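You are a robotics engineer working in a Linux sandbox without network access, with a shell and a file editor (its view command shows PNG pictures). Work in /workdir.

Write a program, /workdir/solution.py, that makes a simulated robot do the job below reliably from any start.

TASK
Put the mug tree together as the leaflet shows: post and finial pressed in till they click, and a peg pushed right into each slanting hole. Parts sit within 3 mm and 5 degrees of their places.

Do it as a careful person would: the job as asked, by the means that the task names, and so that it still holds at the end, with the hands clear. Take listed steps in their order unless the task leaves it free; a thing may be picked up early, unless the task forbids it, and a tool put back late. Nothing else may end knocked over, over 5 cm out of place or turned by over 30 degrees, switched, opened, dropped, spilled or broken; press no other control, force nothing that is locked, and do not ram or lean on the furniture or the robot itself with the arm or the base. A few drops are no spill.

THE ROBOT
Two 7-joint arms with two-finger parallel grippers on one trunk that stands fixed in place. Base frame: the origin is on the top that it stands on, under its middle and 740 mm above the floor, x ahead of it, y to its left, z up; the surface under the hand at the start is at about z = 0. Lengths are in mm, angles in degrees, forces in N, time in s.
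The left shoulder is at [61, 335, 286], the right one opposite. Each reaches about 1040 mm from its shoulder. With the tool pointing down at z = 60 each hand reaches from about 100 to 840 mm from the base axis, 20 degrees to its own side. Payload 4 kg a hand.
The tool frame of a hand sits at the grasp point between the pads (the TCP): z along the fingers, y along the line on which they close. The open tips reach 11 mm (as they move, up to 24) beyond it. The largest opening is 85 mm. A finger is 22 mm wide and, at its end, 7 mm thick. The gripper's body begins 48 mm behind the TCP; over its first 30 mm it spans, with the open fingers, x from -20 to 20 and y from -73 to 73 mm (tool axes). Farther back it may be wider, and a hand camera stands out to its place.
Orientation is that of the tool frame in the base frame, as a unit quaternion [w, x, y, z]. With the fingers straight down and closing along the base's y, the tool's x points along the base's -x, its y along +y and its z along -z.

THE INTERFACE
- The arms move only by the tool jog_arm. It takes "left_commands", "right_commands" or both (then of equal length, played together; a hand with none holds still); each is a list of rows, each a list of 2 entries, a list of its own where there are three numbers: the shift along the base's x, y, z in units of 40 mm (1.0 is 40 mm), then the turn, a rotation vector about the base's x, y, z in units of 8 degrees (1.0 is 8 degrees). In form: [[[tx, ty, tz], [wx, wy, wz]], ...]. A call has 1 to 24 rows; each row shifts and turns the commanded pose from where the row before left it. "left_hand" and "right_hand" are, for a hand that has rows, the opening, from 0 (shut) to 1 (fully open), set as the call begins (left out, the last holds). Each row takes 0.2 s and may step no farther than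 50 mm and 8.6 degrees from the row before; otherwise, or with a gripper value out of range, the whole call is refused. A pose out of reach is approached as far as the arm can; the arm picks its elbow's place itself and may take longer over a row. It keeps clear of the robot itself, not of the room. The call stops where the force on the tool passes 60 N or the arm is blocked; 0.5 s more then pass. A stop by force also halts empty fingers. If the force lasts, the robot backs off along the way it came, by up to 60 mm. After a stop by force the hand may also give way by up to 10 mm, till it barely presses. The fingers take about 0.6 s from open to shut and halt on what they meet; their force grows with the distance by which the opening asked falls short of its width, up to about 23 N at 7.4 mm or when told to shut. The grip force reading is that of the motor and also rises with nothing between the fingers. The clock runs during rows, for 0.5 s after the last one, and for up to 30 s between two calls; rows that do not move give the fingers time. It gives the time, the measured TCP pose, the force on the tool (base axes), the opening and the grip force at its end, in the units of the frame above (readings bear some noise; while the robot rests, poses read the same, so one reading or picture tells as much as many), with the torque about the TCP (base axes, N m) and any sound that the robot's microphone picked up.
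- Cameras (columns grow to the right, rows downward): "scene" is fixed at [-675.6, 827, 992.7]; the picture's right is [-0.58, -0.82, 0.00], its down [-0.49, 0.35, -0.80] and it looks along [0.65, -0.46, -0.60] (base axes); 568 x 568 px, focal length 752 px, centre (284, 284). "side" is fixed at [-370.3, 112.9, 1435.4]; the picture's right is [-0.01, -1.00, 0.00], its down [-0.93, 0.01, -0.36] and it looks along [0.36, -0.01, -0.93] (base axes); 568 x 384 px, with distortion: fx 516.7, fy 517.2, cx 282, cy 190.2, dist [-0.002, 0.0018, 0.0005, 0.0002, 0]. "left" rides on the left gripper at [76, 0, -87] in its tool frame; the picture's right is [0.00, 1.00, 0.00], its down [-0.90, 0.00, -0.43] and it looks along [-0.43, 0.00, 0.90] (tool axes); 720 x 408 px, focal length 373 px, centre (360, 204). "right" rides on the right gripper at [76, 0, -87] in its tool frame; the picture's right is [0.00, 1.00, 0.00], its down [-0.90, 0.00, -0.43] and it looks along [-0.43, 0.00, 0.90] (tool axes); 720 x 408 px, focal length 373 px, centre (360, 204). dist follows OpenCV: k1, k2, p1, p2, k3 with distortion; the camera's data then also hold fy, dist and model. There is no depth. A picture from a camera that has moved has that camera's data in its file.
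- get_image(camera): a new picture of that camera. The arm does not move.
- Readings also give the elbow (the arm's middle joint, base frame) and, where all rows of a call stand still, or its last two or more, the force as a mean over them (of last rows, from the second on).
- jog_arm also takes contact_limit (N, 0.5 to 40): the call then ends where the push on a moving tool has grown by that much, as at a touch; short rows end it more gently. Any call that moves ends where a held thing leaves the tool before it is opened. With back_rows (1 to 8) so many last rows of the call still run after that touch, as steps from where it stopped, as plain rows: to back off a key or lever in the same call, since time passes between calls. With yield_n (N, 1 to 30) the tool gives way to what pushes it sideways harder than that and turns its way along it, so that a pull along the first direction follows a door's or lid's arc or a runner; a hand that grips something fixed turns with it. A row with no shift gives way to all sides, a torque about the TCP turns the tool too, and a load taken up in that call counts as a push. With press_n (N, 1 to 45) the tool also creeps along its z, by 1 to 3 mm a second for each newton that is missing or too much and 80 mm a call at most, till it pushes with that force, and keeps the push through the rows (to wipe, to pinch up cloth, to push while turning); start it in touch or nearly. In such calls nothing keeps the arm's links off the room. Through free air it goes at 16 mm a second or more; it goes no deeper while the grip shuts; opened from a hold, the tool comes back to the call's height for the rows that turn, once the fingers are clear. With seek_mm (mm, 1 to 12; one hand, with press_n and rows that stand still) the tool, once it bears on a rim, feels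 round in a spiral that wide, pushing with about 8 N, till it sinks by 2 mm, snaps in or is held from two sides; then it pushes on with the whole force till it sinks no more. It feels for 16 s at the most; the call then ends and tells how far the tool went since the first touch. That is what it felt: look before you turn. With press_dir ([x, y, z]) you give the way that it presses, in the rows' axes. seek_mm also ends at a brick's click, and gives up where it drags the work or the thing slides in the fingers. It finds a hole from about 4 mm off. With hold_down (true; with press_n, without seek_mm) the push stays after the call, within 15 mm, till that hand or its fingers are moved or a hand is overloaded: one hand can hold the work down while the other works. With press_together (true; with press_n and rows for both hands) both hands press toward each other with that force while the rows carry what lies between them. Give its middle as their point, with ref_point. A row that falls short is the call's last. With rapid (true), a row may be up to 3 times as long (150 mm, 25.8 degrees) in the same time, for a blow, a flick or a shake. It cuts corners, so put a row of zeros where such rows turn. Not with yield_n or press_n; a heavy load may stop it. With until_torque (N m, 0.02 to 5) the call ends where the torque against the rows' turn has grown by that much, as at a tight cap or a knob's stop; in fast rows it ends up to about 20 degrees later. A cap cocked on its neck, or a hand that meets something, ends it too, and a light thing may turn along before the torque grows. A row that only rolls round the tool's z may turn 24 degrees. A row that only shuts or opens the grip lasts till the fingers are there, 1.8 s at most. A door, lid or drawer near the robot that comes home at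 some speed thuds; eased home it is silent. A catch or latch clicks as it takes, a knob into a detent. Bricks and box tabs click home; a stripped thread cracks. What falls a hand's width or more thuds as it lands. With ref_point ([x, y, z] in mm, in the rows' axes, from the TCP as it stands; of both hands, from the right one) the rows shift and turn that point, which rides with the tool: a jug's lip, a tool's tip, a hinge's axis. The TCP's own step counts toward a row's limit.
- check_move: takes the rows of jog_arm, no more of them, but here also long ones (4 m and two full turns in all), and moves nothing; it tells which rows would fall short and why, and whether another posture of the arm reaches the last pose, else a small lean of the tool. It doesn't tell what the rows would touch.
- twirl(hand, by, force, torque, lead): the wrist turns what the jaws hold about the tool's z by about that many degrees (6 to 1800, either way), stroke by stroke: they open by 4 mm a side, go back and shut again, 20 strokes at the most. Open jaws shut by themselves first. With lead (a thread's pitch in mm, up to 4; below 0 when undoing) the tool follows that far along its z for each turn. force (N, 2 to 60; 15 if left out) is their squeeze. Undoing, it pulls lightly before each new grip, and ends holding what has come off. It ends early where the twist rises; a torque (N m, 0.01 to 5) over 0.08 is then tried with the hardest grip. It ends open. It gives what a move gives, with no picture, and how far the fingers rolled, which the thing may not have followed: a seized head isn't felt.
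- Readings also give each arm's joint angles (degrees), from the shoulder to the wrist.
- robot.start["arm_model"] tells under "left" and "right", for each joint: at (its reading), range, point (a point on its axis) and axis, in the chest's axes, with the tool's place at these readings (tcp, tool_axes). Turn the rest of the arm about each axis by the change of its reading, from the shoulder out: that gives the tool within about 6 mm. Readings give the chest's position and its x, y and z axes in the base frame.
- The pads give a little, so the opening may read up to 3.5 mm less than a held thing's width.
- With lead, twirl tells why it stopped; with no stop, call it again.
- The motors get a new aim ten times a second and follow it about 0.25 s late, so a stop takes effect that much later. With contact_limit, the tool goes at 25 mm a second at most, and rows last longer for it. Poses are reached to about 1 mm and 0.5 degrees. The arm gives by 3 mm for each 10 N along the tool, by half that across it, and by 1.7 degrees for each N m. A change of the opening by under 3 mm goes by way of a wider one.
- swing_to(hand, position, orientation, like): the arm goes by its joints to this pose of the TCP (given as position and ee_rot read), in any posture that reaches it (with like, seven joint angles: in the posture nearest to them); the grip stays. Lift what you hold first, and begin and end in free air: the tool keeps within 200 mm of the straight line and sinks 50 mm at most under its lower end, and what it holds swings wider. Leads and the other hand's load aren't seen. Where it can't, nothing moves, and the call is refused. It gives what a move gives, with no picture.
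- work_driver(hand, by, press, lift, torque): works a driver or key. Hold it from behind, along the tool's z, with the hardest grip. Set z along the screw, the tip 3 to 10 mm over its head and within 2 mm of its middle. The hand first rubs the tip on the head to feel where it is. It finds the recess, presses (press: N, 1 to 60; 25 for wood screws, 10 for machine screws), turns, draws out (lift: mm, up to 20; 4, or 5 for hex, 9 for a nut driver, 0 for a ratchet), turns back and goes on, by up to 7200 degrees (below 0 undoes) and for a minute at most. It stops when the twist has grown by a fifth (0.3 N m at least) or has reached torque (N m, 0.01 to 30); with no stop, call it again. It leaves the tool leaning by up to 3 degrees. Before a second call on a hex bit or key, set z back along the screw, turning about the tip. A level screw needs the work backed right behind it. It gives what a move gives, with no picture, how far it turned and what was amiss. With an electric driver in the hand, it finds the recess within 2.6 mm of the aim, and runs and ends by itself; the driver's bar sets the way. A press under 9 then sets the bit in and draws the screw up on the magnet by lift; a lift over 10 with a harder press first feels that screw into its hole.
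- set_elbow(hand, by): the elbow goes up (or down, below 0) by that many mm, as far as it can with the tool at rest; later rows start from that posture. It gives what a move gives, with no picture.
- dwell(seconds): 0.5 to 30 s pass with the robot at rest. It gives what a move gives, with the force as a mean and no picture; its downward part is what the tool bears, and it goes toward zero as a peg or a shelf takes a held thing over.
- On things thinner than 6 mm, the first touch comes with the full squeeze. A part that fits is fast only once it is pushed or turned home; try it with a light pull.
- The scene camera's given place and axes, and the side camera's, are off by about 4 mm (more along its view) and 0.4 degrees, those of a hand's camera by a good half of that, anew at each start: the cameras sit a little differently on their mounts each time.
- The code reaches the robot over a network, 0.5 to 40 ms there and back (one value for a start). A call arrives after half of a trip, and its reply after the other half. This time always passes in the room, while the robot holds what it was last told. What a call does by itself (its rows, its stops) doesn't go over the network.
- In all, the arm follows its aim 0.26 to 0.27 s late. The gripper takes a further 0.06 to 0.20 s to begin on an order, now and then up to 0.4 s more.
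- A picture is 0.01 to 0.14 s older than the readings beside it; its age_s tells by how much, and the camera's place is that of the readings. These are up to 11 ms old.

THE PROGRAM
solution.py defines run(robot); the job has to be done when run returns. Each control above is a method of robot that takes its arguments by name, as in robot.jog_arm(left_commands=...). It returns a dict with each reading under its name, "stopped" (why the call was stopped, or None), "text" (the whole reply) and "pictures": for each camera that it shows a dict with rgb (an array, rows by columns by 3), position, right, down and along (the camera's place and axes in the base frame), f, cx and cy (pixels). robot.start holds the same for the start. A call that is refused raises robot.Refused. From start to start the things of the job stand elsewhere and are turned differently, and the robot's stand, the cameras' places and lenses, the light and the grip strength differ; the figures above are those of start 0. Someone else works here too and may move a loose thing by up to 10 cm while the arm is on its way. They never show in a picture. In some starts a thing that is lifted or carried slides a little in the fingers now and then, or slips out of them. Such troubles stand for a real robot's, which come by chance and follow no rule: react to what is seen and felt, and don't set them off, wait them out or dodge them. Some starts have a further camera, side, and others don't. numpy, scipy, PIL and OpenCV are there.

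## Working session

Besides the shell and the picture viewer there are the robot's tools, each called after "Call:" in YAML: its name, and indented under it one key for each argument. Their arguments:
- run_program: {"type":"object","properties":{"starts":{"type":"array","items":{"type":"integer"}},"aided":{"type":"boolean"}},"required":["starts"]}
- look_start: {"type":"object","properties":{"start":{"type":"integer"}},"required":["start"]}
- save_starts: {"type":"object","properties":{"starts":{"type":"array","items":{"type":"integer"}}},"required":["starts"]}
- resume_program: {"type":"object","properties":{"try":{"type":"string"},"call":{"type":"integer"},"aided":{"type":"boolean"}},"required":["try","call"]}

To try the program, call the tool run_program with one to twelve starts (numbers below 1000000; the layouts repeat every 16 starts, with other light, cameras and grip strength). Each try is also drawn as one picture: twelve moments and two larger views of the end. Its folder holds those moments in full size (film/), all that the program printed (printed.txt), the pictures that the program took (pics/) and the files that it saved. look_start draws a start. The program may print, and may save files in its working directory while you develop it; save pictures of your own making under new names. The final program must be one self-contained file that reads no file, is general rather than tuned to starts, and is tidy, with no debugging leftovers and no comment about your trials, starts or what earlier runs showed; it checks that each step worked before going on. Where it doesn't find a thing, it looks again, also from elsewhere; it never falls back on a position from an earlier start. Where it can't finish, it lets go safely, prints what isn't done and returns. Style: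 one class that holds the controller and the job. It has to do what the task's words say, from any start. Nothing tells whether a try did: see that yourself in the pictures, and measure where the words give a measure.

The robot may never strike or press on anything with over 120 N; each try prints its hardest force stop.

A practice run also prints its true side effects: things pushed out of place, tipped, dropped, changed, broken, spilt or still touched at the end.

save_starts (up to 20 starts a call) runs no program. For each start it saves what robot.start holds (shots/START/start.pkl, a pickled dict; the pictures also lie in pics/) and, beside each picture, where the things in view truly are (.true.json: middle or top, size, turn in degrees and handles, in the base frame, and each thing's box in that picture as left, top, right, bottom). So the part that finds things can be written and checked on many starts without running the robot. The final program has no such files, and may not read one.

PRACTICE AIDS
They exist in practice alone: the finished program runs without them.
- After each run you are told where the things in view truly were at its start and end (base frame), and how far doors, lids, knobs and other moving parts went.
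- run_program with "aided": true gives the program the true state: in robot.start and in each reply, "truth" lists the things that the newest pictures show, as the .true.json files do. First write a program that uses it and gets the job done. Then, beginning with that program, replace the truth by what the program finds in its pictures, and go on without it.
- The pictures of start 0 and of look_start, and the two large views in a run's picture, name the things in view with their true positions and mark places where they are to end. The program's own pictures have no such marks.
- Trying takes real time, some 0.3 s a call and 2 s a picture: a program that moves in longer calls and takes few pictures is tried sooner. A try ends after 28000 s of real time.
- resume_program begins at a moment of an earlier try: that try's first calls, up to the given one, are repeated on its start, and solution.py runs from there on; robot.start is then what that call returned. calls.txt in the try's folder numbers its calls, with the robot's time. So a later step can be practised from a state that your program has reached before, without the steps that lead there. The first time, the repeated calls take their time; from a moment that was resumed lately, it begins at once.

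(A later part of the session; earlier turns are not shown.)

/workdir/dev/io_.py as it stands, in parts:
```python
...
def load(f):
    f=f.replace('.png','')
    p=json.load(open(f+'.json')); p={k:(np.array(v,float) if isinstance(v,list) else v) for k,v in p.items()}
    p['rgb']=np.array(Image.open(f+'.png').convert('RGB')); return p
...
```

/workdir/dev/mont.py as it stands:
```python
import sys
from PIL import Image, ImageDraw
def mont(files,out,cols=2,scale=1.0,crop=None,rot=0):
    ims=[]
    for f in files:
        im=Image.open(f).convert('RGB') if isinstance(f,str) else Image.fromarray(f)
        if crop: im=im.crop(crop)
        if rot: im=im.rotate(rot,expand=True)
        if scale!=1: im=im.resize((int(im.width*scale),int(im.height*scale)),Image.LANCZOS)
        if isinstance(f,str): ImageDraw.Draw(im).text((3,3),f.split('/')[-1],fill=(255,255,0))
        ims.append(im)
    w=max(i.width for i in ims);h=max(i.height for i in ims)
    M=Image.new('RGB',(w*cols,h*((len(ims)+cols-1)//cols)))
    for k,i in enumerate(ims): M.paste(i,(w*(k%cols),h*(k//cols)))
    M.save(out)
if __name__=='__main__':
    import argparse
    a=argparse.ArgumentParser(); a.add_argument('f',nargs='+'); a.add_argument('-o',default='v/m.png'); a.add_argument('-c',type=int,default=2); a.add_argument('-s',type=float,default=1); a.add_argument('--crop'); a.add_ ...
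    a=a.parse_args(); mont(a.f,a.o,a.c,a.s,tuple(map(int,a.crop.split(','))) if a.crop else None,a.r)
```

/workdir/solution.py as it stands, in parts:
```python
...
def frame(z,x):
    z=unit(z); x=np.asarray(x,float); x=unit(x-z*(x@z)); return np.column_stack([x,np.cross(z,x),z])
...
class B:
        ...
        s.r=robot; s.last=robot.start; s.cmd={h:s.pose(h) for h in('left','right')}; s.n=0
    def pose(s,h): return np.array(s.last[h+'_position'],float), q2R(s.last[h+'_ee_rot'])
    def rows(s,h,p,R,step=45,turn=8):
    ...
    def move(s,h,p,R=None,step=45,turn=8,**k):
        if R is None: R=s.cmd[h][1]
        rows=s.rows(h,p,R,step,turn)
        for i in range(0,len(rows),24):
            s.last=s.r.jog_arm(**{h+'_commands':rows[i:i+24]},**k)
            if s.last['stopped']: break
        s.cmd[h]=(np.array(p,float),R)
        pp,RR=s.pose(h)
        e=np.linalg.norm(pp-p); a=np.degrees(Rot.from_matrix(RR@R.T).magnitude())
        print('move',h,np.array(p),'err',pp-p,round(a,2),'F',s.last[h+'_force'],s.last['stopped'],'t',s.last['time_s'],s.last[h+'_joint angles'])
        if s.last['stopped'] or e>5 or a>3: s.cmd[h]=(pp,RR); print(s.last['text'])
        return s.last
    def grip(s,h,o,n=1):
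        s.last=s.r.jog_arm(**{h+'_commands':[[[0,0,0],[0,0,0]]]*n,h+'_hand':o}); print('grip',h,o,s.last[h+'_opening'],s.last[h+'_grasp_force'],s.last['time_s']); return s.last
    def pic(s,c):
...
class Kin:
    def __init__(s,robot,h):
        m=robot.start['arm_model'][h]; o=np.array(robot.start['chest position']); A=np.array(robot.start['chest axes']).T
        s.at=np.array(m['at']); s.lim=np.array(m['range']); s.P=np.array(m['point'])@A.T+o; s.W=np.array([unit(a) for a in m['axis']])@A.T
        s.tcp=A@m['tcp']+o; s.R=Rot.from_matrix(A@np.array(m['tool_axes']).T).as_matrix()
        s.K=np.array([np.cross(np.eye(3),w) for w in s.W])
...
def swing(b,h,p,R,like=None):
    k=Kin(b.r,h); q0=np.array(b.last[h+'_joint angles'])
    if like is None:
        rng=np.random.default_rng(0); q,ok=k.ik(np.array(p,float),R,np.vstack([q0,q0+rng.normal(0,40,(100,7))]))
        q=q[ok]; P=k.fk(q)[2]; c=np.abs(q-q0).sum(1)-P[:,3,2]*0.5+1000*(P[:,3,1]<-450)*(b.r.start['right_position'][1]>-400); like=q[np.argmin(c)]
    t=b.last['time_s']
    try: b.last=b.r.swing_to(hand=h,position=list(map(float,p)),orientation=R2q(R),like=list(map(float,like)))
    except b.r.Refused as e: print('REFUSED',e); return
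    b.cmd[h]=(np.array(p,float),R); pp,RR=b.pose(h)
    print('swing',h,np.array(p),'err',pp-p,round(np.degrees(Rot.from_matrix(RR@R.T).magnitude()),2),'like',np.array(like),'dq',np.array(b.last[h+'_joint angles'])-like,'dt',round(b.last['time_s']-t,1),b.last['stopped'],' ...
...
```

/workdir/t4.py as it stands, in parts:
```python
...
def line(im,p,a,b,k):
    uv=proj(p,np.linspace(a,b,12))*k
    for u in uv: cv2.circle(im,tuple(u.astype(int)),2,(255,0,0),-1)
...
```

View /workdir/v/m.png

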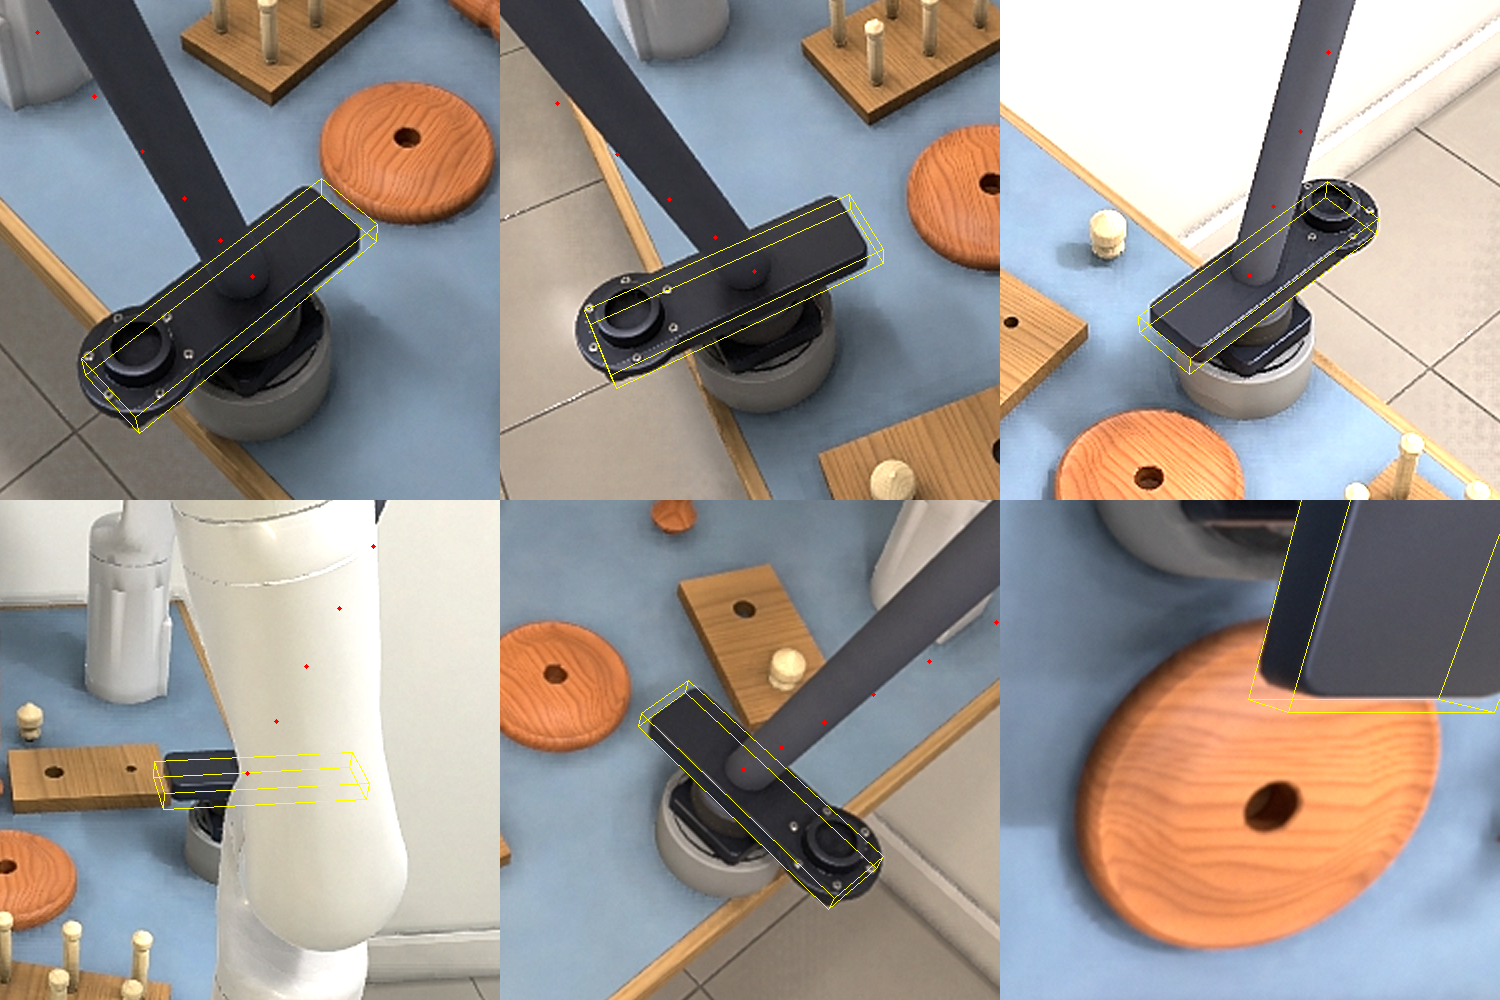

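```bash
cd /workdir; cat > dev/core.py <<'E'
import itertools

import cv2
import numpy as np
from scipy.optimize import least_squares
from scipy.sparse.csgraph import shortest_path
from scipy.spatial.distance import cdist
from scipy.spatial.transform import Rotation

HANDS = ('left', 'right')
X, Y, Z = np.eye(3)
CAMERA_AT = np.array([76.0, 0.0, -87.0])
CAMERA_AXES = Rotation.from_matrix([[0, -0.9028, -0.43], [1, 0, 0], [0, -0.43, 0.9028]]).as_matrix()


def unit(v):
    v = np.asarray(v, float)
    return v / np.maximum(np.linalg.norm(v, axis=-1, keepdims=True), 1e-12)


def turn(axis, degrees):
    return Rotation.from_rotvec(unit(axis) * np.radians(degrees)).as_matrix()


def bearing(azimuth, elevation=0.0):
    a, e = np.radians(azimuth), np.radians(elevation)
    return np.array([np.cos(a) * np.cos(e), np.sin(a) * np.cos(e), np.sin(e)])


def pose(at, z=Z, x=None):
    """A 4 x 4 pose at a point, with its z as given and its x as near to x as can be."""
    z = unit(z)
    x = np.asarray(x if x is not None else X if abs(z[0]) < 0.9 else Y, float)
    x = unit(x - z * (x @ z))
    return rigid(np.column_stack([x, np.cross(z, x), z]), at)


def rigid(rotation=np.eye(3), at=(0, 0, 0)):
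    out = np.eye(4)
    out[:3, :3], out[:3, 3] = rotation, at
    return out


def shifted(frame, by):
    return rigid(at=by) @ frame


def carry(frames, points):
    """Points (or balls: x, y, z, radius) of a frame, in the frame that it is given in."""
    points = np.asarray(points, float)
    moved = points[..., :3] @ np.swapaxes(frames[..., :3, :3], -1, -2)
    moved = moved + (frames[..., None, :3, 3] if frames.ndim > 2 else frames[:3, 3])
    if points.shape[-1] == 3:
        return moved
    return np.concatenate([moved, np.broadcast_to(points[..., 3:], moved.shape[:-1] + (1,))], -1)


def gap(a, b):
    """The shift (mm) and the rotation vector (degrees) that lead from pose a to pose b."""
    return b[:3, 3] - a[:3, 3], Rotation.from_matrix(b[:3, :3] @ a[:3, :3].T).as_rotvec(degrees=True)


def rod(a, b, radius):
    count = int(np.linalg.norm(np.subtract(b, a)) / (0.8 * radius)) + 2
    return np.column_stack([np.linspace(a, b, count), np.full(count, radius)])


def block(frame, low, high):
    """A box as the planes (outward normal, offset) that bound it."""
    normals = np.vstack([frame[:3, :3].T, -frame[:3, :3].T])
    return np.column_stack([normals, normals @ frame[:3, 3] + np.concatenate([high, np.negative(low)])])


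def tip_reach(opening):
    return 24.0 - 13.0 * (opening / 85.0) ** 2


def hand_balls(opening):
    """Balls that cover the gripper, its cameras and the wrist, in the tool's frame."""
    half, tip = opening / 2, tip_reach(opening)
    finger = [(x, half + y, tip - back, r) for x in (-7, 0, 7)
              for y, back, r in ((3.5, 4, 4), (3.8, 12, 4.5), (4.5, 21, 5), (6, 31, 6.5))]
    finger += [(0, half + 9, tip - 48, 16), (0, half / 2 + 31, tip / 2 - 56, 18),
               (0, 46 + half / 4, -80, 19), (0, 20, -70, 22), (-42, 10, -98, 25), (58, 22, -152, 27)]
    finger = np.array(finger, float)
    body = [(81, 0, -98, 24), (50, 0, -112, 14)] + [(0, 0, z, 43) for z in range(-120, -260, -33)]
    return np.vstack([finger, finger * (1, -1, 1, 1), body])


class Failed(Exception):
    """A step that could not be done."""


class MugTree:
    def __init__(self, robot):
        self.robot, self.now = robot, robot.start
        self.random = np.random.default_rng(1)
        self.arms = {hand: self.read_arm(hand) for hand in HANDS}
        self.mount = {hand: np.eye(4) for hand in HANDS}
        self.load = {hand: np.zeros((0, 4)) for hand in HANDS}
        self.balls = {'mast': np.vstack([rod((0, 0, 110), (-260, 0, 1000), 28), [(0, 0, 20, 56), (0, 0, 60, 48)]])}
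        self.solids = {'table': np.array([[0, 0, 1.0, 0]]), 'plate': block(np.eye(4), (-115, -27, 88), (77, 27, 111))}
        self.heard = ''

    # ---------------------------------------------------------------- kinematics

    def read_arm(self, hand):
        """The arm's model, restated for all joints at zero."""
        model = self.now['arm_model'][hand]
        chest = rigid(np.transpose(self.now['chest axes']), self.now['chest position'])
        tool = rigid(Rotation.from_matrix(np.transpose(model['tool_axes'])).as_matrix(), model['tcp'])
        arm = dict(points=carry(chest, model['point']), axes=unit(model['axis']) @ chest[:3, :3].T, tool=chest @ tool)
        tool, points, axes = self.forward(arm, -np.array([model['at']]))
        return dict(points=points[0], axes=axes[0], tool=tool[0], limits=np.array(model['range']))

    @staticmethod
    def forward(arm, joints):
        """Tool poses, joint points and joint axes for rows of joint angles."""
        link, points, axes = np.tile(np.eye(4), (len(joints), 1, 1)), [], []
        for point, axis, angle in zip(arm['points'], arm['axes'], np.radians(joints).T):
            points.append(link[:, :3, :3] @ point + link[:, :3, 3])
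            axes.append(link[:, :3, :3] @ axis)
            link[:, :3, :3] = link[:, :3, :3] @ Rotation.from_rotvec(angle[:, None] * axis).as_matrix()
            link[:, :3, 3] = points[-1] - link[:, :3, :3] @ point
        return link @ arm['tool'], np.stack(points, 1), np.stack(axes, 1)

    def converge(self, hand, joints, goals, steps=5):
        """The nearest joint angles that reach the goals, and which of them do."""
        joints = np.array(joints, float)
        for _ in range(steps):
            tool, points, axes = self.forward(self.arms[hand], joints)
            twist = Rotation.from_matrix(goals[..., :3, :3] @ tool[:, :3, :3].transpose(0, 2, 1)).as_rotvec()
            error = np.hstack([(goals[..., :3, 3] - tool[:, :3, 3]) / 300, twist])
            jac = np.concatenate([np.cross(axes, tool[:, None, :3, 3] - points) / 300, axes], 2)
            gain = np.linalg.solve(jac.transpose(0, 2, 1) @ jac + 1e-3 * np.eye(6), error[..., None])
            joints += np.degrees(jac @ gain)[..., 0]
        return joints, np.linalg.norm(error, axis=1) < 0.004

    def slack(self, hand, joints):
        """Degrees to spare before the arm would begin to swing its elbow or fall short."""
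        limits = self.arms[hand]['limits']
        low, high = limits[:, 0] + (14, 12, 14, 16, 14, 10, 14), limits[:, 1] - (14, 12, 14, 3, 14, 10, 14)
        return np.minimum(joints - low, high - joints).min(-1)

    def postures(self, hand, goals):
        """Joint angles for tool poses, over the elbow's swivel and the shoulder's and wrist's two ways."""
        arm = self.arms[hand]
        heights = arm['points'][:, 2]
        upper, fore, length = heights[3] - heights[1], heights[5] - heights[3], arm['tool'][2, 3] - heights[5]
        signs = np.sign(arm['axes'].sum(1))
        span = goals[:, :3, 3] - length * goals[:, :3, 2] - np.append(arm['points'][0, :2], heights[1])
        reach = np.linalg.norm(span, axis=1)
        swivels = np.radians([-75, -50, -25, 0, 25, 50, 75])
        index = np.flatnonzero((reach > 245) & (reach < upper + fore - 4))
        if not len(index):
            return index, np.zeros((0, 7))
        index, swivel = np.repeat(index, len(swivels)), np.tile(swivels, len(index))[:, None]
        along, reach = unit(span[index]), reach[index, None]
        side = unit(np.cross(along, Z))
        lift = np.arccos((upper ** 2 + reach ** 2 - fore ** 2) / (2 * upper * reach))
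        first = np.cos(lift) * along + np.sin(lift) * (np.cos(swivel) * np.cross(side, along) + np.sin(swivel) * side)
        second = unit(span[index] - upper * first)
        hinge = signs[3] * unit(np.cross(first, second))
        shoulder, elbow = (np.stack([np.cross(hinge, link), hinge, link], 2) for link in (first, second))
        wrist = elbow.transpose(0, 2, 1) @ goals[index, :3, :3] @ arm['tool'][:3, :3].T

        def euler(m, way):
            return np.column_stack([np.arctan2(way * m[:, 1, 2], way * m[:, 0, 2]),
                                    way * np.arccos(np.clip(m[:, 2, 2], -1, 1)),
                                    np.arctan2(way * m[:, 2, 1], -way * m[:, 2, 0])])

        bend = signs[3] * np.arccos((first * second).sum(1))
        joints = np.degrees(np.vstack([np.column_stack([euler(shoulder, a), bend, euler(wrist, b)])
                                       for a in (1, -1) for b in (1, -1)])) * signs
        keep = self.slack(hand, joints) > -3
        index, joints = np.tile(index, 4)[keep], joints[keep]
        if len(index):
            joints, keep = self.converge(hand, joints, goals[index], 4)
            keep &= self.slack(hand, joints) > 0
            index, joints = index[keep], joints[keep]
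        return index, joints

    # ---------------------------------------------------------------- clearance

    def tool(self, hand):
        w, x, y, z = self.now[hand + '_ee_rot']
        return rigid(Rotation.from_quat([x, y, z, w]).as_matrix(), self.now[hand + '_position'])

    def joints(self, hand):
        return np.array(self.now[hand + '_joint angles'], float)

    def opening(self, hand):
        return self.now[hand + '_opening']

    def link_balls(self, hand, joints):
        """Tool poses, and balls that cover the arm from above its shoulder to its wrist."""
        tool, points, _ = self.forward(self.arms[hand], joints)
        radii = [56, 52, 50, 50, 50, 52, 56, 66, 52, 46, 46, 46, 48, 58]
        centres = np.concatenate([np.linspace(points[:, 1], points[:, 3], 9, axis=1)[:, 1:],
                                  np.linspace(points[:, 3], points[:, 5], 7, axis=1)[:, 1:]], 1)
        return tool, np.concatenate([centres, np.tile(radii, (len(joints), 1))[..., None]], 2)

    def stand_balls(self, hand):
        x, y, top = self.arms[hand]['points'][0, :2].tolist() + [self.arms[hand]['points'][1, 2]]
        return np.vstack([rod((x, y, 0), (x, y, 170), 50), [(x - 20, y, 40, 48), (x, y, 220, 58), (x, y, top, 70)]])

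    def arm_balls(self, hand, joints=None, opening=None):
        tool, links = self.link_balls(hand, np.array([self.joints(hand) if joints is None else joints]))
        own = np.vstack([hand_balls(self.opening(hand) if opening is None else opening), self.load[hand]])
        return np.vstack([links[0], carry(tool[0], own)])

    @staticmethod
    def other(hand):
        return HANDS[hand == 'left']

    def room(self, balls, fixed, skip=()):
        """The least distance of each row of balls from the fixed balls and the known things."""
        fixed = np.vstack([fixed] + [b for name, b in self.balls.items() if name not in skip])
        flat = balls.reshape(-1, 4)
        near = np.concatenate([(cdist(part[:, :3], fixed[:, :3]) - fixed[:, 3]).min(1)
                               for part in np.array_split(flat, len(flat) // 4000 + 1)])
        for name, planes in self.solids.items():
            if name not in skip:
                near = np.minimum(near, (flat[:, :3] @ planes[:, :3].T - planes[:, 3]).max(1))
        return (near - flat[:, 3]).reshape(balls.shape[:-1]).min(-1)

    def hand_room(self, hand, tools, own, skip=(), partner=None):
        """Room round balls that ride on the tool; partner stands for the other arm, if not as it is now."""
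        partner = self.arm_balls(self.other(hand)) if partner is None else partner
        return self.room(carry(tools, own), np.vstack([partner] + [self.stand_balls(h) for h in HANDS]), skip)

    def link_room(self, hand, joints, own, partner=None):
        """Room round the arm's links, and between the upper arm and what rides on the tool."""
        other = self.other(hand)
        partner = self.arm_balls(other) if partner is None else partner
        tool, links = self.link_balls(hand, joints)
        rider = carry(tool, own[own[:, 3] > 8])
        apart = np.linalg.norm(rider[:, :, None, :3] - links[:, None, :6, :3], axis=3)
        apart = (apart - rider[:, :, None, 3] - links[:, None, :6, 3]).min((1, 2))
        return np.minimum(apart, self.room(links, np.vstack([partner, self.stand_balls(other)])))

    def best_postures(self, hand, tracks, own, partner=None, near=None):
        """For tracks (rows of tool poses that follow each other by jogs): the best first posture and its cost."""
        costs, best = np.full(len(tracks), np.inf), np.zeros((len(tracks), 7))
        index, first = self.postures(hand, tracks[:, 0])
        joints, cost = first, np.zeros(len(index))
        for k in range(tracks.shape[1]):
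            if not len(index):
                return best, costs
            joints, reached = self.converge(hand, joints, tracks[index, k], 5 if k else 1)
            slack, room = self.slack(hand, joints), self.link_room(hand, joints, own, partner)
            cost = np.maximum(cost, 4 / (np.maximum(slack, 0) + 3) + 15 / np.clip(room, 1, 80))
            keep = reached & (slack > 0) & (room > 12)
            index, first, joints, cost = index[keep], first[keep], joints[keep], cost[keep]
        if len(index):
            elbow = self.forward(self.arms[hand], first)[1][:, 3, 2]
            cost += (710 - elbow) / 500 + np.abs(first - (self.joints(hand) if near is None else near)).sum(1) / 1000
            order = np.argsort(-cost)
            costs[index[order]], best[index[order]] = cost[order], first[order]
        return best, costs

    # ---------------------------------------------------------------- motion

    def call(self, control, **arguments):
        self.now = getattr(self.robot, control)(**arguments)
        self.heard += ''.join(line for line in self.now['text'].splitlines() if line.startswith('heard'))
        return self.now

    def route(self, hand, goal):
        """Postures that lead to the goal by straight lines in joint space, well clear of everything."""
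        own = np.vstack([hand_balls(self.opening(hand)), self.load[hand]])

        def measure(joints):
            tools = self.forward(self.arms[hand], joints)[0]
            balls = carry(tools, own)
            room = np.minimum(self.hand_room(hand, tools, own), self.link_room(hand, joints, own))
            return room, (balls[..., 2] - balls[..., 3]).min(1)

        def free(joints):
            room, height = measure(joints)
            away = cdist(joints, ends, 'chebyshev')
            need = np.minimum(25, (end_room - 2 + 0.4 * away).min(1))
            return (room > need) & (height > np.minimum(270, (end_height - 15 + away).min(1)))

        ends = np.array([self.joints(hand), goal])
        end_room, end_height = measure(ends)
        for count, spread in ((0, 0), (120, 20), (300, 35), (600, 55)):
            nodes = ends[0] + self.random.uniform(-0.1, 1.1, (count, 1)).clip(0, 1) * (ends[1] - ends[0])
            nodes = nodes + self.random.normal(0, spread, (count, 7)) * self.random.uniform(0.3, 1, (count, 1))
            nodes = np.vstack([ends, nodes[self.slack(hand, nodes) > -2]])
            nodes = nodes[free(nodes) | (np.arange(len(nodes)) < 2)]
            weights = nodes * (1, 1.5, 1, 1.5, 0.7, 1, 0.4)
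            graph, clear = cdist(weights, weights) ** 1.2 + 120, set()
            for _ in range(250):
                length, before = shortest_path(graph, directed=False, indices=1, return_predecessors=True)
                if np.isinf(length[0]):
                    break
                path = [0]
                while path[-1] != 1:
                    path.append(before[path[-1]])
                for a, b in zip(path, path[1:]):
                    if (a, b) not in clear:
                        steps = int(np.abs(nodes[a] - nodes[b]).max() / 2) + 3
                        if not free(np.linspace(nodes[a], nodes[b], steps)).all():
                            graph[a, b] = graph[b, a] = np.inf
                            break
                        clear.add((a, b))
                else:
                    return nodes[path]
        raise Failed(f'no clear way for the {hand} arm')

    def swing(self, hand, goal):
        path = self.route(hand, goal)
        for a, b in zip(path, path[1:]):
            for joints in np.linspace(a, b, int(np.abs(b - a).max() / 100) + 2)[1:]:
                tool = self.forward(self.arms[hand], joints[None])[0][0]
                x, y, z, w = Rotation.from_matrix(tool[:3, :3]).as_quat().tolist()
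                try:
                    self.call('swing_to', hand=hand, position=tool[:3, 3].tolist(), orientation=[w, x, y, z],
                              like=joints.tolist())
                except self.robot.Refused as refusal:
                    raise Failed(f'the {hand} arm would not swing: {refusal}')
                if self.now['stopped']:
                    raise Failed(self.now['stopped'])

    def rows(self, hand, shift, spin=(0, 0, 0), step=30.0, **options):
        """Shift (mm) and turn (degrees) the commanded pose in even rows; tells why it stopped, if it did."""
        count = int(max(np.linalg.norm(shift) / step, np.linalg.norm(spin) / min(8, step / 3))) + 1
        row = [(np.asarray(shift) / count / 40).tolist(), (np.asarray(spin) / count / 8).tolist()]
        for done in range(0, count, 24):
            if self.call('jog_arm', **{hand + '_commands': [row] * min(24, count - done)}, **options)['stopped']:
                break
        return self.now['stopped']

    def jog(self, hand, goal, within=3.0, step=30.0, **options):
        """Go straight to a pose, and correct until the measured pose is that near to it."""
        for _ in range(4):
            if self.rows(hand, *gap(self.tool(hand), goal), step, **options):
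                return False
            shift, spin = gap(self.tool(hand), goal)
            if np.linalg.norm(shift) < within and np.linalg.norm(spin) < max(0.35, within / 2):
                break
        return np.linalg.norm(shift) < within + 2

    def grip(self, hand, opening):
        self.rows(hand, (0, 0, 0), **{hand + '_hand': min(1.0, opening / 85)})
        return self.opening(hand)

    def reach_any(self, hand, tools, penalties=0.0, margin=25.0):
        """Swing to the best of some tool poses in free air; gives its number, or None."""
        tools, own = np.array(tools), np.vstack([hand_balls(self.opening(hand)), self.load[hand]])
        clear = np.flatnonzero(self.hand_room(hand, tools, own) > margin)
        joints, costs = self.best_postures(hand, tools[clear, None], own)
        costs = costs + (penalties + np.zeros(len(tools)))[clear]
        for k in np.argsort(costs)[:3]:
            if np.isfinite(costs[k]):
                try:
                    self.swing(hand, joints[k])
                    return clear[k]
                except Failed as failure:
                    print('swing failed', failure)
        return None

    def viewpoint(self, hand, target, towards, distance, up):
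        """The tool pose whose camera sees the target in the upper middle of its picture."""
        camera = pose(target + distance * unit(towards), -unit(towards), np.cross(-np.asarray(up, float), -unit(towards)))
        camera = camera @ rigid(turn(X, -8))
        return camera @ np.linalg.inv(rigid(CAMERA_AXES, CAMERA_AT))
E
cat > dev/dbg.py <<'E'

# ---- development helpers
import time, pickle
np.set_printoptions(precision=2, suppress=True, linewidth=200)
LOG=open('log.txt','w')
def log(*a): print(*a,file=LOG,flush=True)
def extra(r): return [l for l in r['text'].split('\n') if not l.startswith(('left_','right_','chest','time_s')) and 'joints allow' not in l]
def tr(r,n='m'): return [(t['name'][-4:],t['centre'],t['yaw'],t['tilt']) for t in r.get('truth',[]) if t['name'].startswith(('mug','maple')) and n in t['name']]
class Dev(MugTree):
    ncall=0
    def call(s,c,**a):
        t=s.now.get('time_s',0); r=super().call(c,**a); s.ncall+=1
        h=a.get('hand') or ('left' if 'left_commands' in a else 'right')
        d=''
        if c=='swing_to': d=f"dq {s.joints(h)-a['like']}"
        log(s.ncall,c,h,{k:(np.round(v,2).tolist() if not isinstance(v,(str,bool)) else v) for k,v in a.items() if k not in('hand','position','orientation','like') and 'commands' not in k},f"t={r['time_s']}",r[h+'_position'],'F',r[h+'_force'],'o',r[h+'_opening'],'q',np.round(s.joints(h)).astype(int).tolist(),d,extra(r) or '')
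        return r
    def pic(s,c):
        s.ncall+=1; log(s.ncall,'pic',c); return s.robot.get_image(camera=c)['pictures'][c]
    def true_world(s):
        s.solids['wall']=np.array([[0,1.,0,-545 if s.now['right_position'][1]>-400 else -1045]]); s.solids['front']=np.array([[-1.,0,0,-600]])
        for k,t in enumerate(s.robot.start['truth']):
            c=np.array(t['centre'])
            if t['name']=='leaflet':
                F=rigid(turn(Z,t['yaw']+90),c*[1,1,0]); F=F@rigid(at=(-96.5,0,0))
                s.solids[f'leaf{k}']=np.vstack([block(F,(0,-210,0),(193,210,265)),block(F@rigid(turn(Y,27)),(0,-210,0),(193,210,265))[3]])
            if t['name']=='maple peg': s.balls[f'peg{k}']=rod(c*[1,1,0],c*[1,1,0]+[0,0,81],8)
            if t['name']=='mug tree post' and t['tilt']<20: s.balls['post']=rod(c-[0,0,100],c+[0,0,105],21)
E
cat > dev/e1.py <<'E'
def run(robot):
    s=Dev(robot); s.true_world()
    D=lambda p: pose(p,-Z,-X)
    for p in ([232,-100,330],[232,-262,330],[232,-262,198]): s.jog('right',D(p),1)
    s.grip('right',0)
    for p in ([232,-262,250],[175,17,250],[175,17,225]): s.jog('right',D(p),1)
    s.rows('right',[0,0,-28],step=6); s.grip('right',85); s.jog('right',D([175,17,330]))
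    s.balls['post']=rod([175,17,20],[175,17,230],21)
    s.reach_any('right',[D([300,-250,400])])
    for h,azs in (('left',(20,50,80,110,140)),('right',(-10,-40,-70,-130))):
        for az in azs:
            for z,el,d in ((150,35,230),):
                c=[(az+a,el+e,d+dd,up) for a in (0,-8,8) for e in (0,10,20,30) for dd in(0,-50) for up in (Z,-Z)]
                t=time.time()
                k=s.reach_any(h,[s.viewpoint(h,np.array([175,17,z]),bearing(a,e),dd,up) for a,e,dd,up in c],np.array([abs(a-az)/20+abs(e-el)/10 for a,e,_,_ in c]),15)
                log('view',h,az,None if k is None else c[k],time.time()-t)
                if k is not None: s.call('dwell',seconds=0.5); s.pic(h)
        s.reach_any(h,[D([300,300 if h=='left' else -250,400])])
    log(tr(s.now))
E
cat > mk.sh <<'E'
#!/bin/bash
cat dev/core.py dev/dbg.py dev/$1.py > solution.py; python3 -m py_compile solution.py
E
chmod +x mk.sh; ./mk.sh e1; python3 - <<'E'
import pickle,time,numpy as np,solution as S
class R: start=pickle.load(open('shots/0/start.pkl','rb'))
s=S.Dev(R)
for h in S.HANDS:
    print(s.arms[h]['points'],s.arms[h]['axes'],s.arms[h]['tool'])
    t=time.time(); i,q=s.postures(h,s.tool(h)[None]); print(len(q),time.time()-t); print(q[:8])
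    print(s.link_room(h,s.joints(h)[None],S.hand_balls(85)),s.hand_room(h,s.tool(h)[None],S.hand_balls(85)))
    t=time.time(); print(s.route(h,q[-1]),time.time()-t)
E
```

```text
[[  60.07  330.09  157.5 ]
 [  60.11  335.48  285.8 ]
 [  60.05  341.86  496.15]
 [  59.98  335.45  706.59]
 [  59.93  329.12  915.06]
 [  59.93  328.86 1020.95]
 [  59.9   328.8  1188.45]] [[ 0.  0. -1.]
 [ 0.  1.  0.]
 [-0.  0.  1.]
 [ 0.  1.  0.]
 [-0. -0.  1.]
 [ 0.  1.  0.]
 [-0. -0.  1.]] [[  -1.     -0.     -0.     59.9 ]
 [   0.     -1.     -0.    328.84]
 [  -0.     -0.      1.   1330.45]
 [   0.      0.      0.      1.  ]]
15 0.03836774826049805
[[ -63.35   55.58  -98.46   83.23   56.15  100.8   154.19]
 [ -22.88   21.03    0.05   84.78   -0.02   74.2  -157.09]
 [   9.93   25.77   50.34   86.05  -20.04   77.6  -138.1 ]
 [  22.09   38.42   81.18   86.46  -37.94   87.33 -121.24]
 [  22.35   53.08  102.13   86.48  -52.98  101.81 -107.87]
 [ -63.36   55.55  -98.49   83.33 -123.88 -100.76  -25.9 ]
 [ -63.55   41.69  -78.11   83.31 -139.34  -87.19  -13.13]
 [ -53.7    28.62  -49.3    83.61 -158.18  -77.72    3.23]]
[157.28] [272.5]
[[  10.2    25.9    50.8    86.1   -20.3    77.7  -137.9 ]
 [ 122.32  -26.89  130.12   86.13 -159.17  -76.66    6.03]] 0.0712895393371582
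[[  59.93 -329.91  157.5 ]
 [  59.95 -335.33  285.8 ]
 [  59.95 -341.63  496.2 ]
 [  59.89 -335.25  706.61]
 [  59.89 -328.91  915.  ]
 [  59.9  -328.73 1021.01]
 [  59.92 -328.5  1188.51]] [[ 0.  0.  1.]
 [ 0.  1.  0.]
 [ 0. -0. -1.]
 [ 0.  1. -0.]
 [-0. -0. -1.]
 [ 0.  1. -0.]
 [-0. -0. -1.]] [[  -1.     -0.      0.     59.96]
 [   0.     -1.      0.   -328.49]
 [   0.      0.      1.   1330.51]
 [   0.      0.      0.      1.  ]]
15 0.01057124137878418
[[  87.54   38.86   75.17   70.99  -37.67   95.79  159.09]
 [  75.52   28.94   43.55   70.5   -19.58   87.73  144.92]
 [  50.75   25.64    0.02   69.35   -0.08   84.91  129.17]
 [  27.49   31.36  -42.93   68.26   20.73   87.73  113.13]
 [  17.78   42.    -73.     67.84   40.     95.57   99.23]
 [  87.56   38.91   75.15   70.9   142.29  -95.85  -21.  ]
 [  75.58   28.97   43.54   70.44  160.4   -87.76  -35.17]
 [  27.56   31.33  -42.94   68.31 -159.28  -87.72  -66.97]]
[157.28] [182.39]Traceback (most recent call last):
  File "<stdin>", line 8, in <module>
  File "/workdir/solution.py", line 310, in route
    raise Failed(f'no clear way for the {hand} arm')
solution.Failed: no clear way for the right arm
```

Call:
run_program:
  starts: [0]
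  aided: true

```text
start 0: the program ran to its end; ended at 110 s after 57 calls; force stops 0; side effects: none; picture: runs/007_start0/film.png
truly, at the start (base frame, mm): mug tree foot middle [175.0, 17.0, 11.0], turned 95.0 degrees; maple peg middle [3.0, 221.0, 45.0], turned -81.0 degrees; maple peg middle [11.0, 167.0, 45.0], turned -81.0 degrees; maple peg middle [57.0, 229.0, 45.0], turned -81.0 degrees; maple peg middle [65.0, 176.0, 45.0], turned -81.0 degrees; maple peg middle [111.0, 238.0, 45.0], turned -81.0 degrees; maple peg middle [120.0, 184.0, 45.0], turned -81.0 degrees; mug tree post middle [232.0, -262.0, 120.0], turned 161.0 degrees; maple finial middle [0.0, -144.0, 24.0], turned -46.0 degrees; leaflet middle [447.0, 570.0, 133.0], turned -90.0 degrees; leaflet middle [427.0, -17.0, 133.0], turned -83.0 degrees; yellow pen blank middle [255.0, 420.0, 40.0], turned -90.0 degrees; end bushing middle [207.0, 420.0, 27.0], turned -90.0 degrees; purple pen blank middle [255.0, 720.0, 44.0], turned -90.0 degrees; right peg board middle [183.0, 420.0, 20.0], turned -90.0 degrees; black spacer middle [159.0, 420.0, 25.0], turned -90.0 degrees
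truly, at the end (base frame, mm): mug tree foot middle [175.0, 16.0, 11.0], turned 95.0 degrees; maple peg middle [3.0, 221.0, 45.0], turned -81.0 degrees; maple peg middle [11.0, 167.0, 45.0], turned -81.0 degrees; maple peg middle [57.0, 229.0, 45.0], turned -81.0 degrees; maple peg middle [65.0, 176.0, 45.0], turned -81.0 degrees; maple peg middle [111.0, 238.0, 45.0], turned -81.0 degrees; maple peg middle [120.0, 184.0, 45.0], turned -81.0 degrees; mug tree post middle [175.0, 16.0, 126.0], turned 160.0 degrees; maple finial middle [0.0, -144.0, 24.0], turned -46.0 degrees; yellow pen blank middle [255.0, 420.0, 40.0], turned -90.0 degrees; end bushing middle [207.0, 420.0, 27.0], turned -90.0 degrees; knurled mandrel nut middle [198.0, 345.0, 8.0], turned -90.0 degrees; leaflet middle [427.0, -17.0, 133.0], turned -83.0 degrees; black spacer middle [159.0, 420.0, 25.0], turned -90.0 degrees; right peg board middle [183.0, 420.0, 20.0], turned -90.0 degrees; nylon washer middle [111.0, 420.0, 29.0], turned -90.0 degrees
```

```bash
cd /workdir; R=$(ls -d runs/* | tail -1); cat $R/log.txt | cut -c1-200 | grep -v dwell | tail -50;  python3 dev/mont.py -c 3 -s 0.75 $(ls $R/pics/*.png | tail -n +5)
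```

```text
9 jog_arm right {} t=12.6 [175.1, 16.3, 250.8] F [-0.2, -0.6, -1.0] o 37.6 q [64, 12, -9, 104, 2, 64, 107]  
10 jog_arm right {} t=13.4 [175.7, 16.5, 249.9] F [-0.6, -0.8, -0.8] o 37.6 q [64, 12, -9, 104, 2, 64, 107]  
11 jog_arm right {} t=14.1 [174.6, 17.2, 224.9] F [0.3, -0.8, -1.4] o 37.6 q [64, 13, -9, 108, 3, 59, 105]  
12 jog_arm right {} t=14.8 [174.9, 17.4, 225.3] F [-0.4, 0.0, -1.5] o 37.6 q [64, 14, -10, 107, 3, 60, 105]  
13 jog_arm right {} t=15.6 [175.1, 17.2, 224.7] F [-0.1, -0.6, -1.6] o 37.6 q [64, 14, -10, 107, 2, 59, 106]  
14 jog_arm right {} t=17.1 [175.0, 16.5, 202.8] F [-1.6, -4.2, 12.2] o 37.6 q [66, 15, -7, 110, 2, 55, 106]  ['heard: snap']
15 jog_arm right {'right_hand': 1.0} t=18.9 [174.9, 16.4, 202.6] F [0.8, -0.7, 0.2] o 84.6 q [66, 15, -7, 110, 2, 55, 106]  
16 jog_arm right {} t=20.4 [176.1, 17.0, 325.0] F [0.1, -0.5, 0.5] o 84.6 q [64, 8, -8, 94, 1, 77, 107]  
17 jog_arm right {} t=21.1 [174.3, 17.1, 329.4] F [0.3, -0.2, 1.2] o 84.6 q [64, 8, -9, 94, 1, 78, 107]  
18 swing_to right {} t=25.4 [276.4, -107.7, 341.9] F [-0.6, 0.0, -0.5] o 84.6 q [-12, 11, -66, 95, 6, 85, 126] dq [ 0.57 -0.29  0.78  0.11 -0.2  -0.14  0.23] 
19 swing_to right {} t=29.2 [300.2, -250.1, 400.4] F [0.0, 0.7, -0.7] o 84.6 q [-83, 18, -122, 96, 15, 93, 141] dq [ 7.24  2.81  2.47  0.01  2.69  0.83 -4.64] 
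20 swing_to left {} t=32.4 [493.0, 208.7, 498.8] F [-0.5, 0.6, 0.9] o 85.4 q [21, 2, 23, 77, -24, 81, -107] dq [ 4.54 -0.13  4.73  0.06 -0.12  0.15 -0.09] 
21 swing_to left {} t=36.4 [206.3, 28.8, 230.0] F [0.5, -0.9, -0.1] o 85.4 q [35, 22, -1, 108, -31, 76, -42] dq [-0.81 -0.17 -1.17  0.32  0.26 -0.6  -0.36] 
view left 20 (20, 35, 180, array([-0., -0., -1.])) 8.54538345336914
23 pic left
24 swing_to left {} t=39.1 [223.4, 74.9, 259.9] F [1.0, 0.5, 0.7] o 85.4 q [21, 8, 0, 121, -38, 70, -52] dq [ 0.12 -0.22  0.09 -0.05  0.1  -0.02 -0.1 ] 
view left 50 (50, 35, 230, array([-0., -0., -1.])) 1.8314199447631836
26 pic left
27 swing_to left {} t=41.9 [188.0, 91.0, 259.8] F [-0.8, 0.8, 0.2] o 85.4 q [19, -11, 1, 139, -46, 56, -70] dq [ 0.56 -0.01  0.46 -0.12  0.21  0.07 -0.41] 
view left 80 (80, 35, 230, array([-0., -0., -1.])) 2.353785514831543
29 pic left
30 swing_to left {} t=46.3 [247.3, 71.8, 321.3] F [-0.4, -0.4, 0.0] o 85.4 q [22, -19, -6, 130, -38, 47, -117] dq [-0.04  0.07 -0.39 -0.17  0.36  0.02 -0.61] 
31 swing_to left {} t=48.2 [155.8, 69.0, 270.7] F [-0.6, -0.7, 0.2] o 85.4 q [20, -25, -28, 136, -32, 45, -140] dq [-2.36 -0.73 -0.71  0.18 -1.86  0.8   2.31] 
view left 110 (110, 45, 230, array([-0., -0., -1.])) 5.547840118408203
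33 pic left
34 swing_to left {} t=53.1 [145.1, -73.9, 374.8] F [-0.9, 0.0, 0.4] o 85.4 q [35, -22, -39, 137, -91, 4, -111] dq [-1.13 -0.48 -0.2   0.06 -0.01  1.31  0.35] 
35 swing_to left {} t=56.8 [117.4, 65.3, 259.2] F [-1.1, 0.3, -1.2] o 85.4 q [53, -19, -49, 138, -150, -40, -83] dq [ 0.04 -0.36  0.49  0.12 -0.52  0.43  0.8 ] 
view left 140 (140, 35, 230, array([-0., -0., -1.])) 7.925796985626221
37 pic left
38 swing_to left {} t=63.1 [300.1, 300.1, 400.3] F [0.0, -0.4, 0.8] o 85.4 q [101, -32, 50, 100, -156, -101, -50] dq [ 1.62 -1.02 -0.1  -0.01  0.72 -0.65 -1.58] 
39 swing_to right {} t=67.3 [288.0, -135.9, 382.5] F [1.2, 0.0, 0.1] o 84.6 q [-45, 14, -94, 92, 6, 88, 80] dq [ 0.77  0.61 -0.26 -0.15  0.74  0.25 -1.1 ] 
40 swing_to right {} t=71.6 [266.3, -61.1, 325.2] F [0.3, 0.9, 0.0] o 84.6 q [-16, 25, -68, 94, -3, 81, 10] dq [ 0.07 -0.03  0.14  0.09 -0.04  0.03 -0.09] 
41 swing_to right {} t=75.9 [208.6, 11.6, 230.5] F [-0.2, 0.0, 0.3] o 84.6 q [15, 35, -43, 96, -11, 74, -61] dq [ 0.27 -0.06  0.34 -0.07 -0.12  0.01  0.12] 
view right -10 (-10, 35, 180, array([-0., -0., -1.])) 15.202739238739014
43 pic right
44 swing_to right {} t=79.3 [260.3, -19.2, 266.3] F [0.1, -0.2, -0.1] o 84.6 q [21, 21, -14, 101, -28, 76, -48] dq [-0.19 -0.   -0.2   0.06 -0.11 -0.12  0.11] 
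45 swing_to right {} t=80.6 [232.8, -30.7, 259.1] F [-0.8, 1.1, -0.4] o 84.6 q [28, 15, -1, 111, -36, 72, -52] dq [-0.89  0.05 -1.27 -0.22  0.28 -0.21 -0.56] 
view right -40 (-40, 35, 230, array([-0., -0., -1.])) 4.662080764770508
47 pic right
48 swing_to right {} t=83.5 [200.8, -53.9, 259.4] F [0.2, 0.6, -0.2] o 84.6 q [26, -2, 1, 132, -47, 56, -66] dq [ 0.76  0.    0.84 -0.07 -0.06  0.14  0.09] 
view right -70 (-70, 35, 230, array([-0., -0., -1.])) 2.2638702392578125
50 pic right
51 swing_to right {} t=90.6 [233.4, 158.3, 581.0] F [0.3, -0.8, -0.3] o 84.6 q [1, -19, -77, 112, -84, -31, -86] dq [-1.02 -1.26  0.57  0.01 -0.38  1.8  -0.19] 
52 swing_to right {} t=93.7 [126.7, -40.6, 258.8] F [0.5, 0.5, 0.0] o 84.6 q [-8, 19, -130, 140, -117, -60, -110] dq [-0.08 -0.32  0.08  0.06  0.14  0.24 -0.05] 
view right -130 (-130, 35, 230, array([-0., -0., -1.])) 11.657811880111694
54 pic right
55 swing_to right {} t=99.8 [90.7, 155.8, 448.3] F [0.0, -0.6, 0.1] o 84.6 q [-35, 18, -128, 125, -75, -9, -24] dq [ 0.41  0.2   0.26 -0.03 -1.1  -0.32  1.02] 
56 swing_to right {} t=104.7 [159.6, 91.3, 450.3] F [0.6, 0.6, -0.4] o 84.6 q [-59, 18, -124, 110, -28, 40, 58] dq [ 4.13  1.31  2.01 -0.06  3.39 -1.35 -3.06] 
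57 swing_to right {} t=109.6 [299.9, -249.8, 399.8] F [0.6, 0.2, 0.4] o 84.6 q [-83, 18, -122, 96, 15, 93, 141] dq [ 7.24  2.71  2.67  0.01  2.49  0.83 -4.44] 
[('foot', [175.0, 16.0, 11.0], 95.0, 0), (' peg', [3.0, 221.0, 45.0], -81.0, 0), (' peg', [11.0, 167.0, 45.0], -81.0, 0), (' peg', [57.0, 229.0, 45.0], -81.0, 0), (' peg', [65.0, 176.0, 45.0], -81.0, 
```

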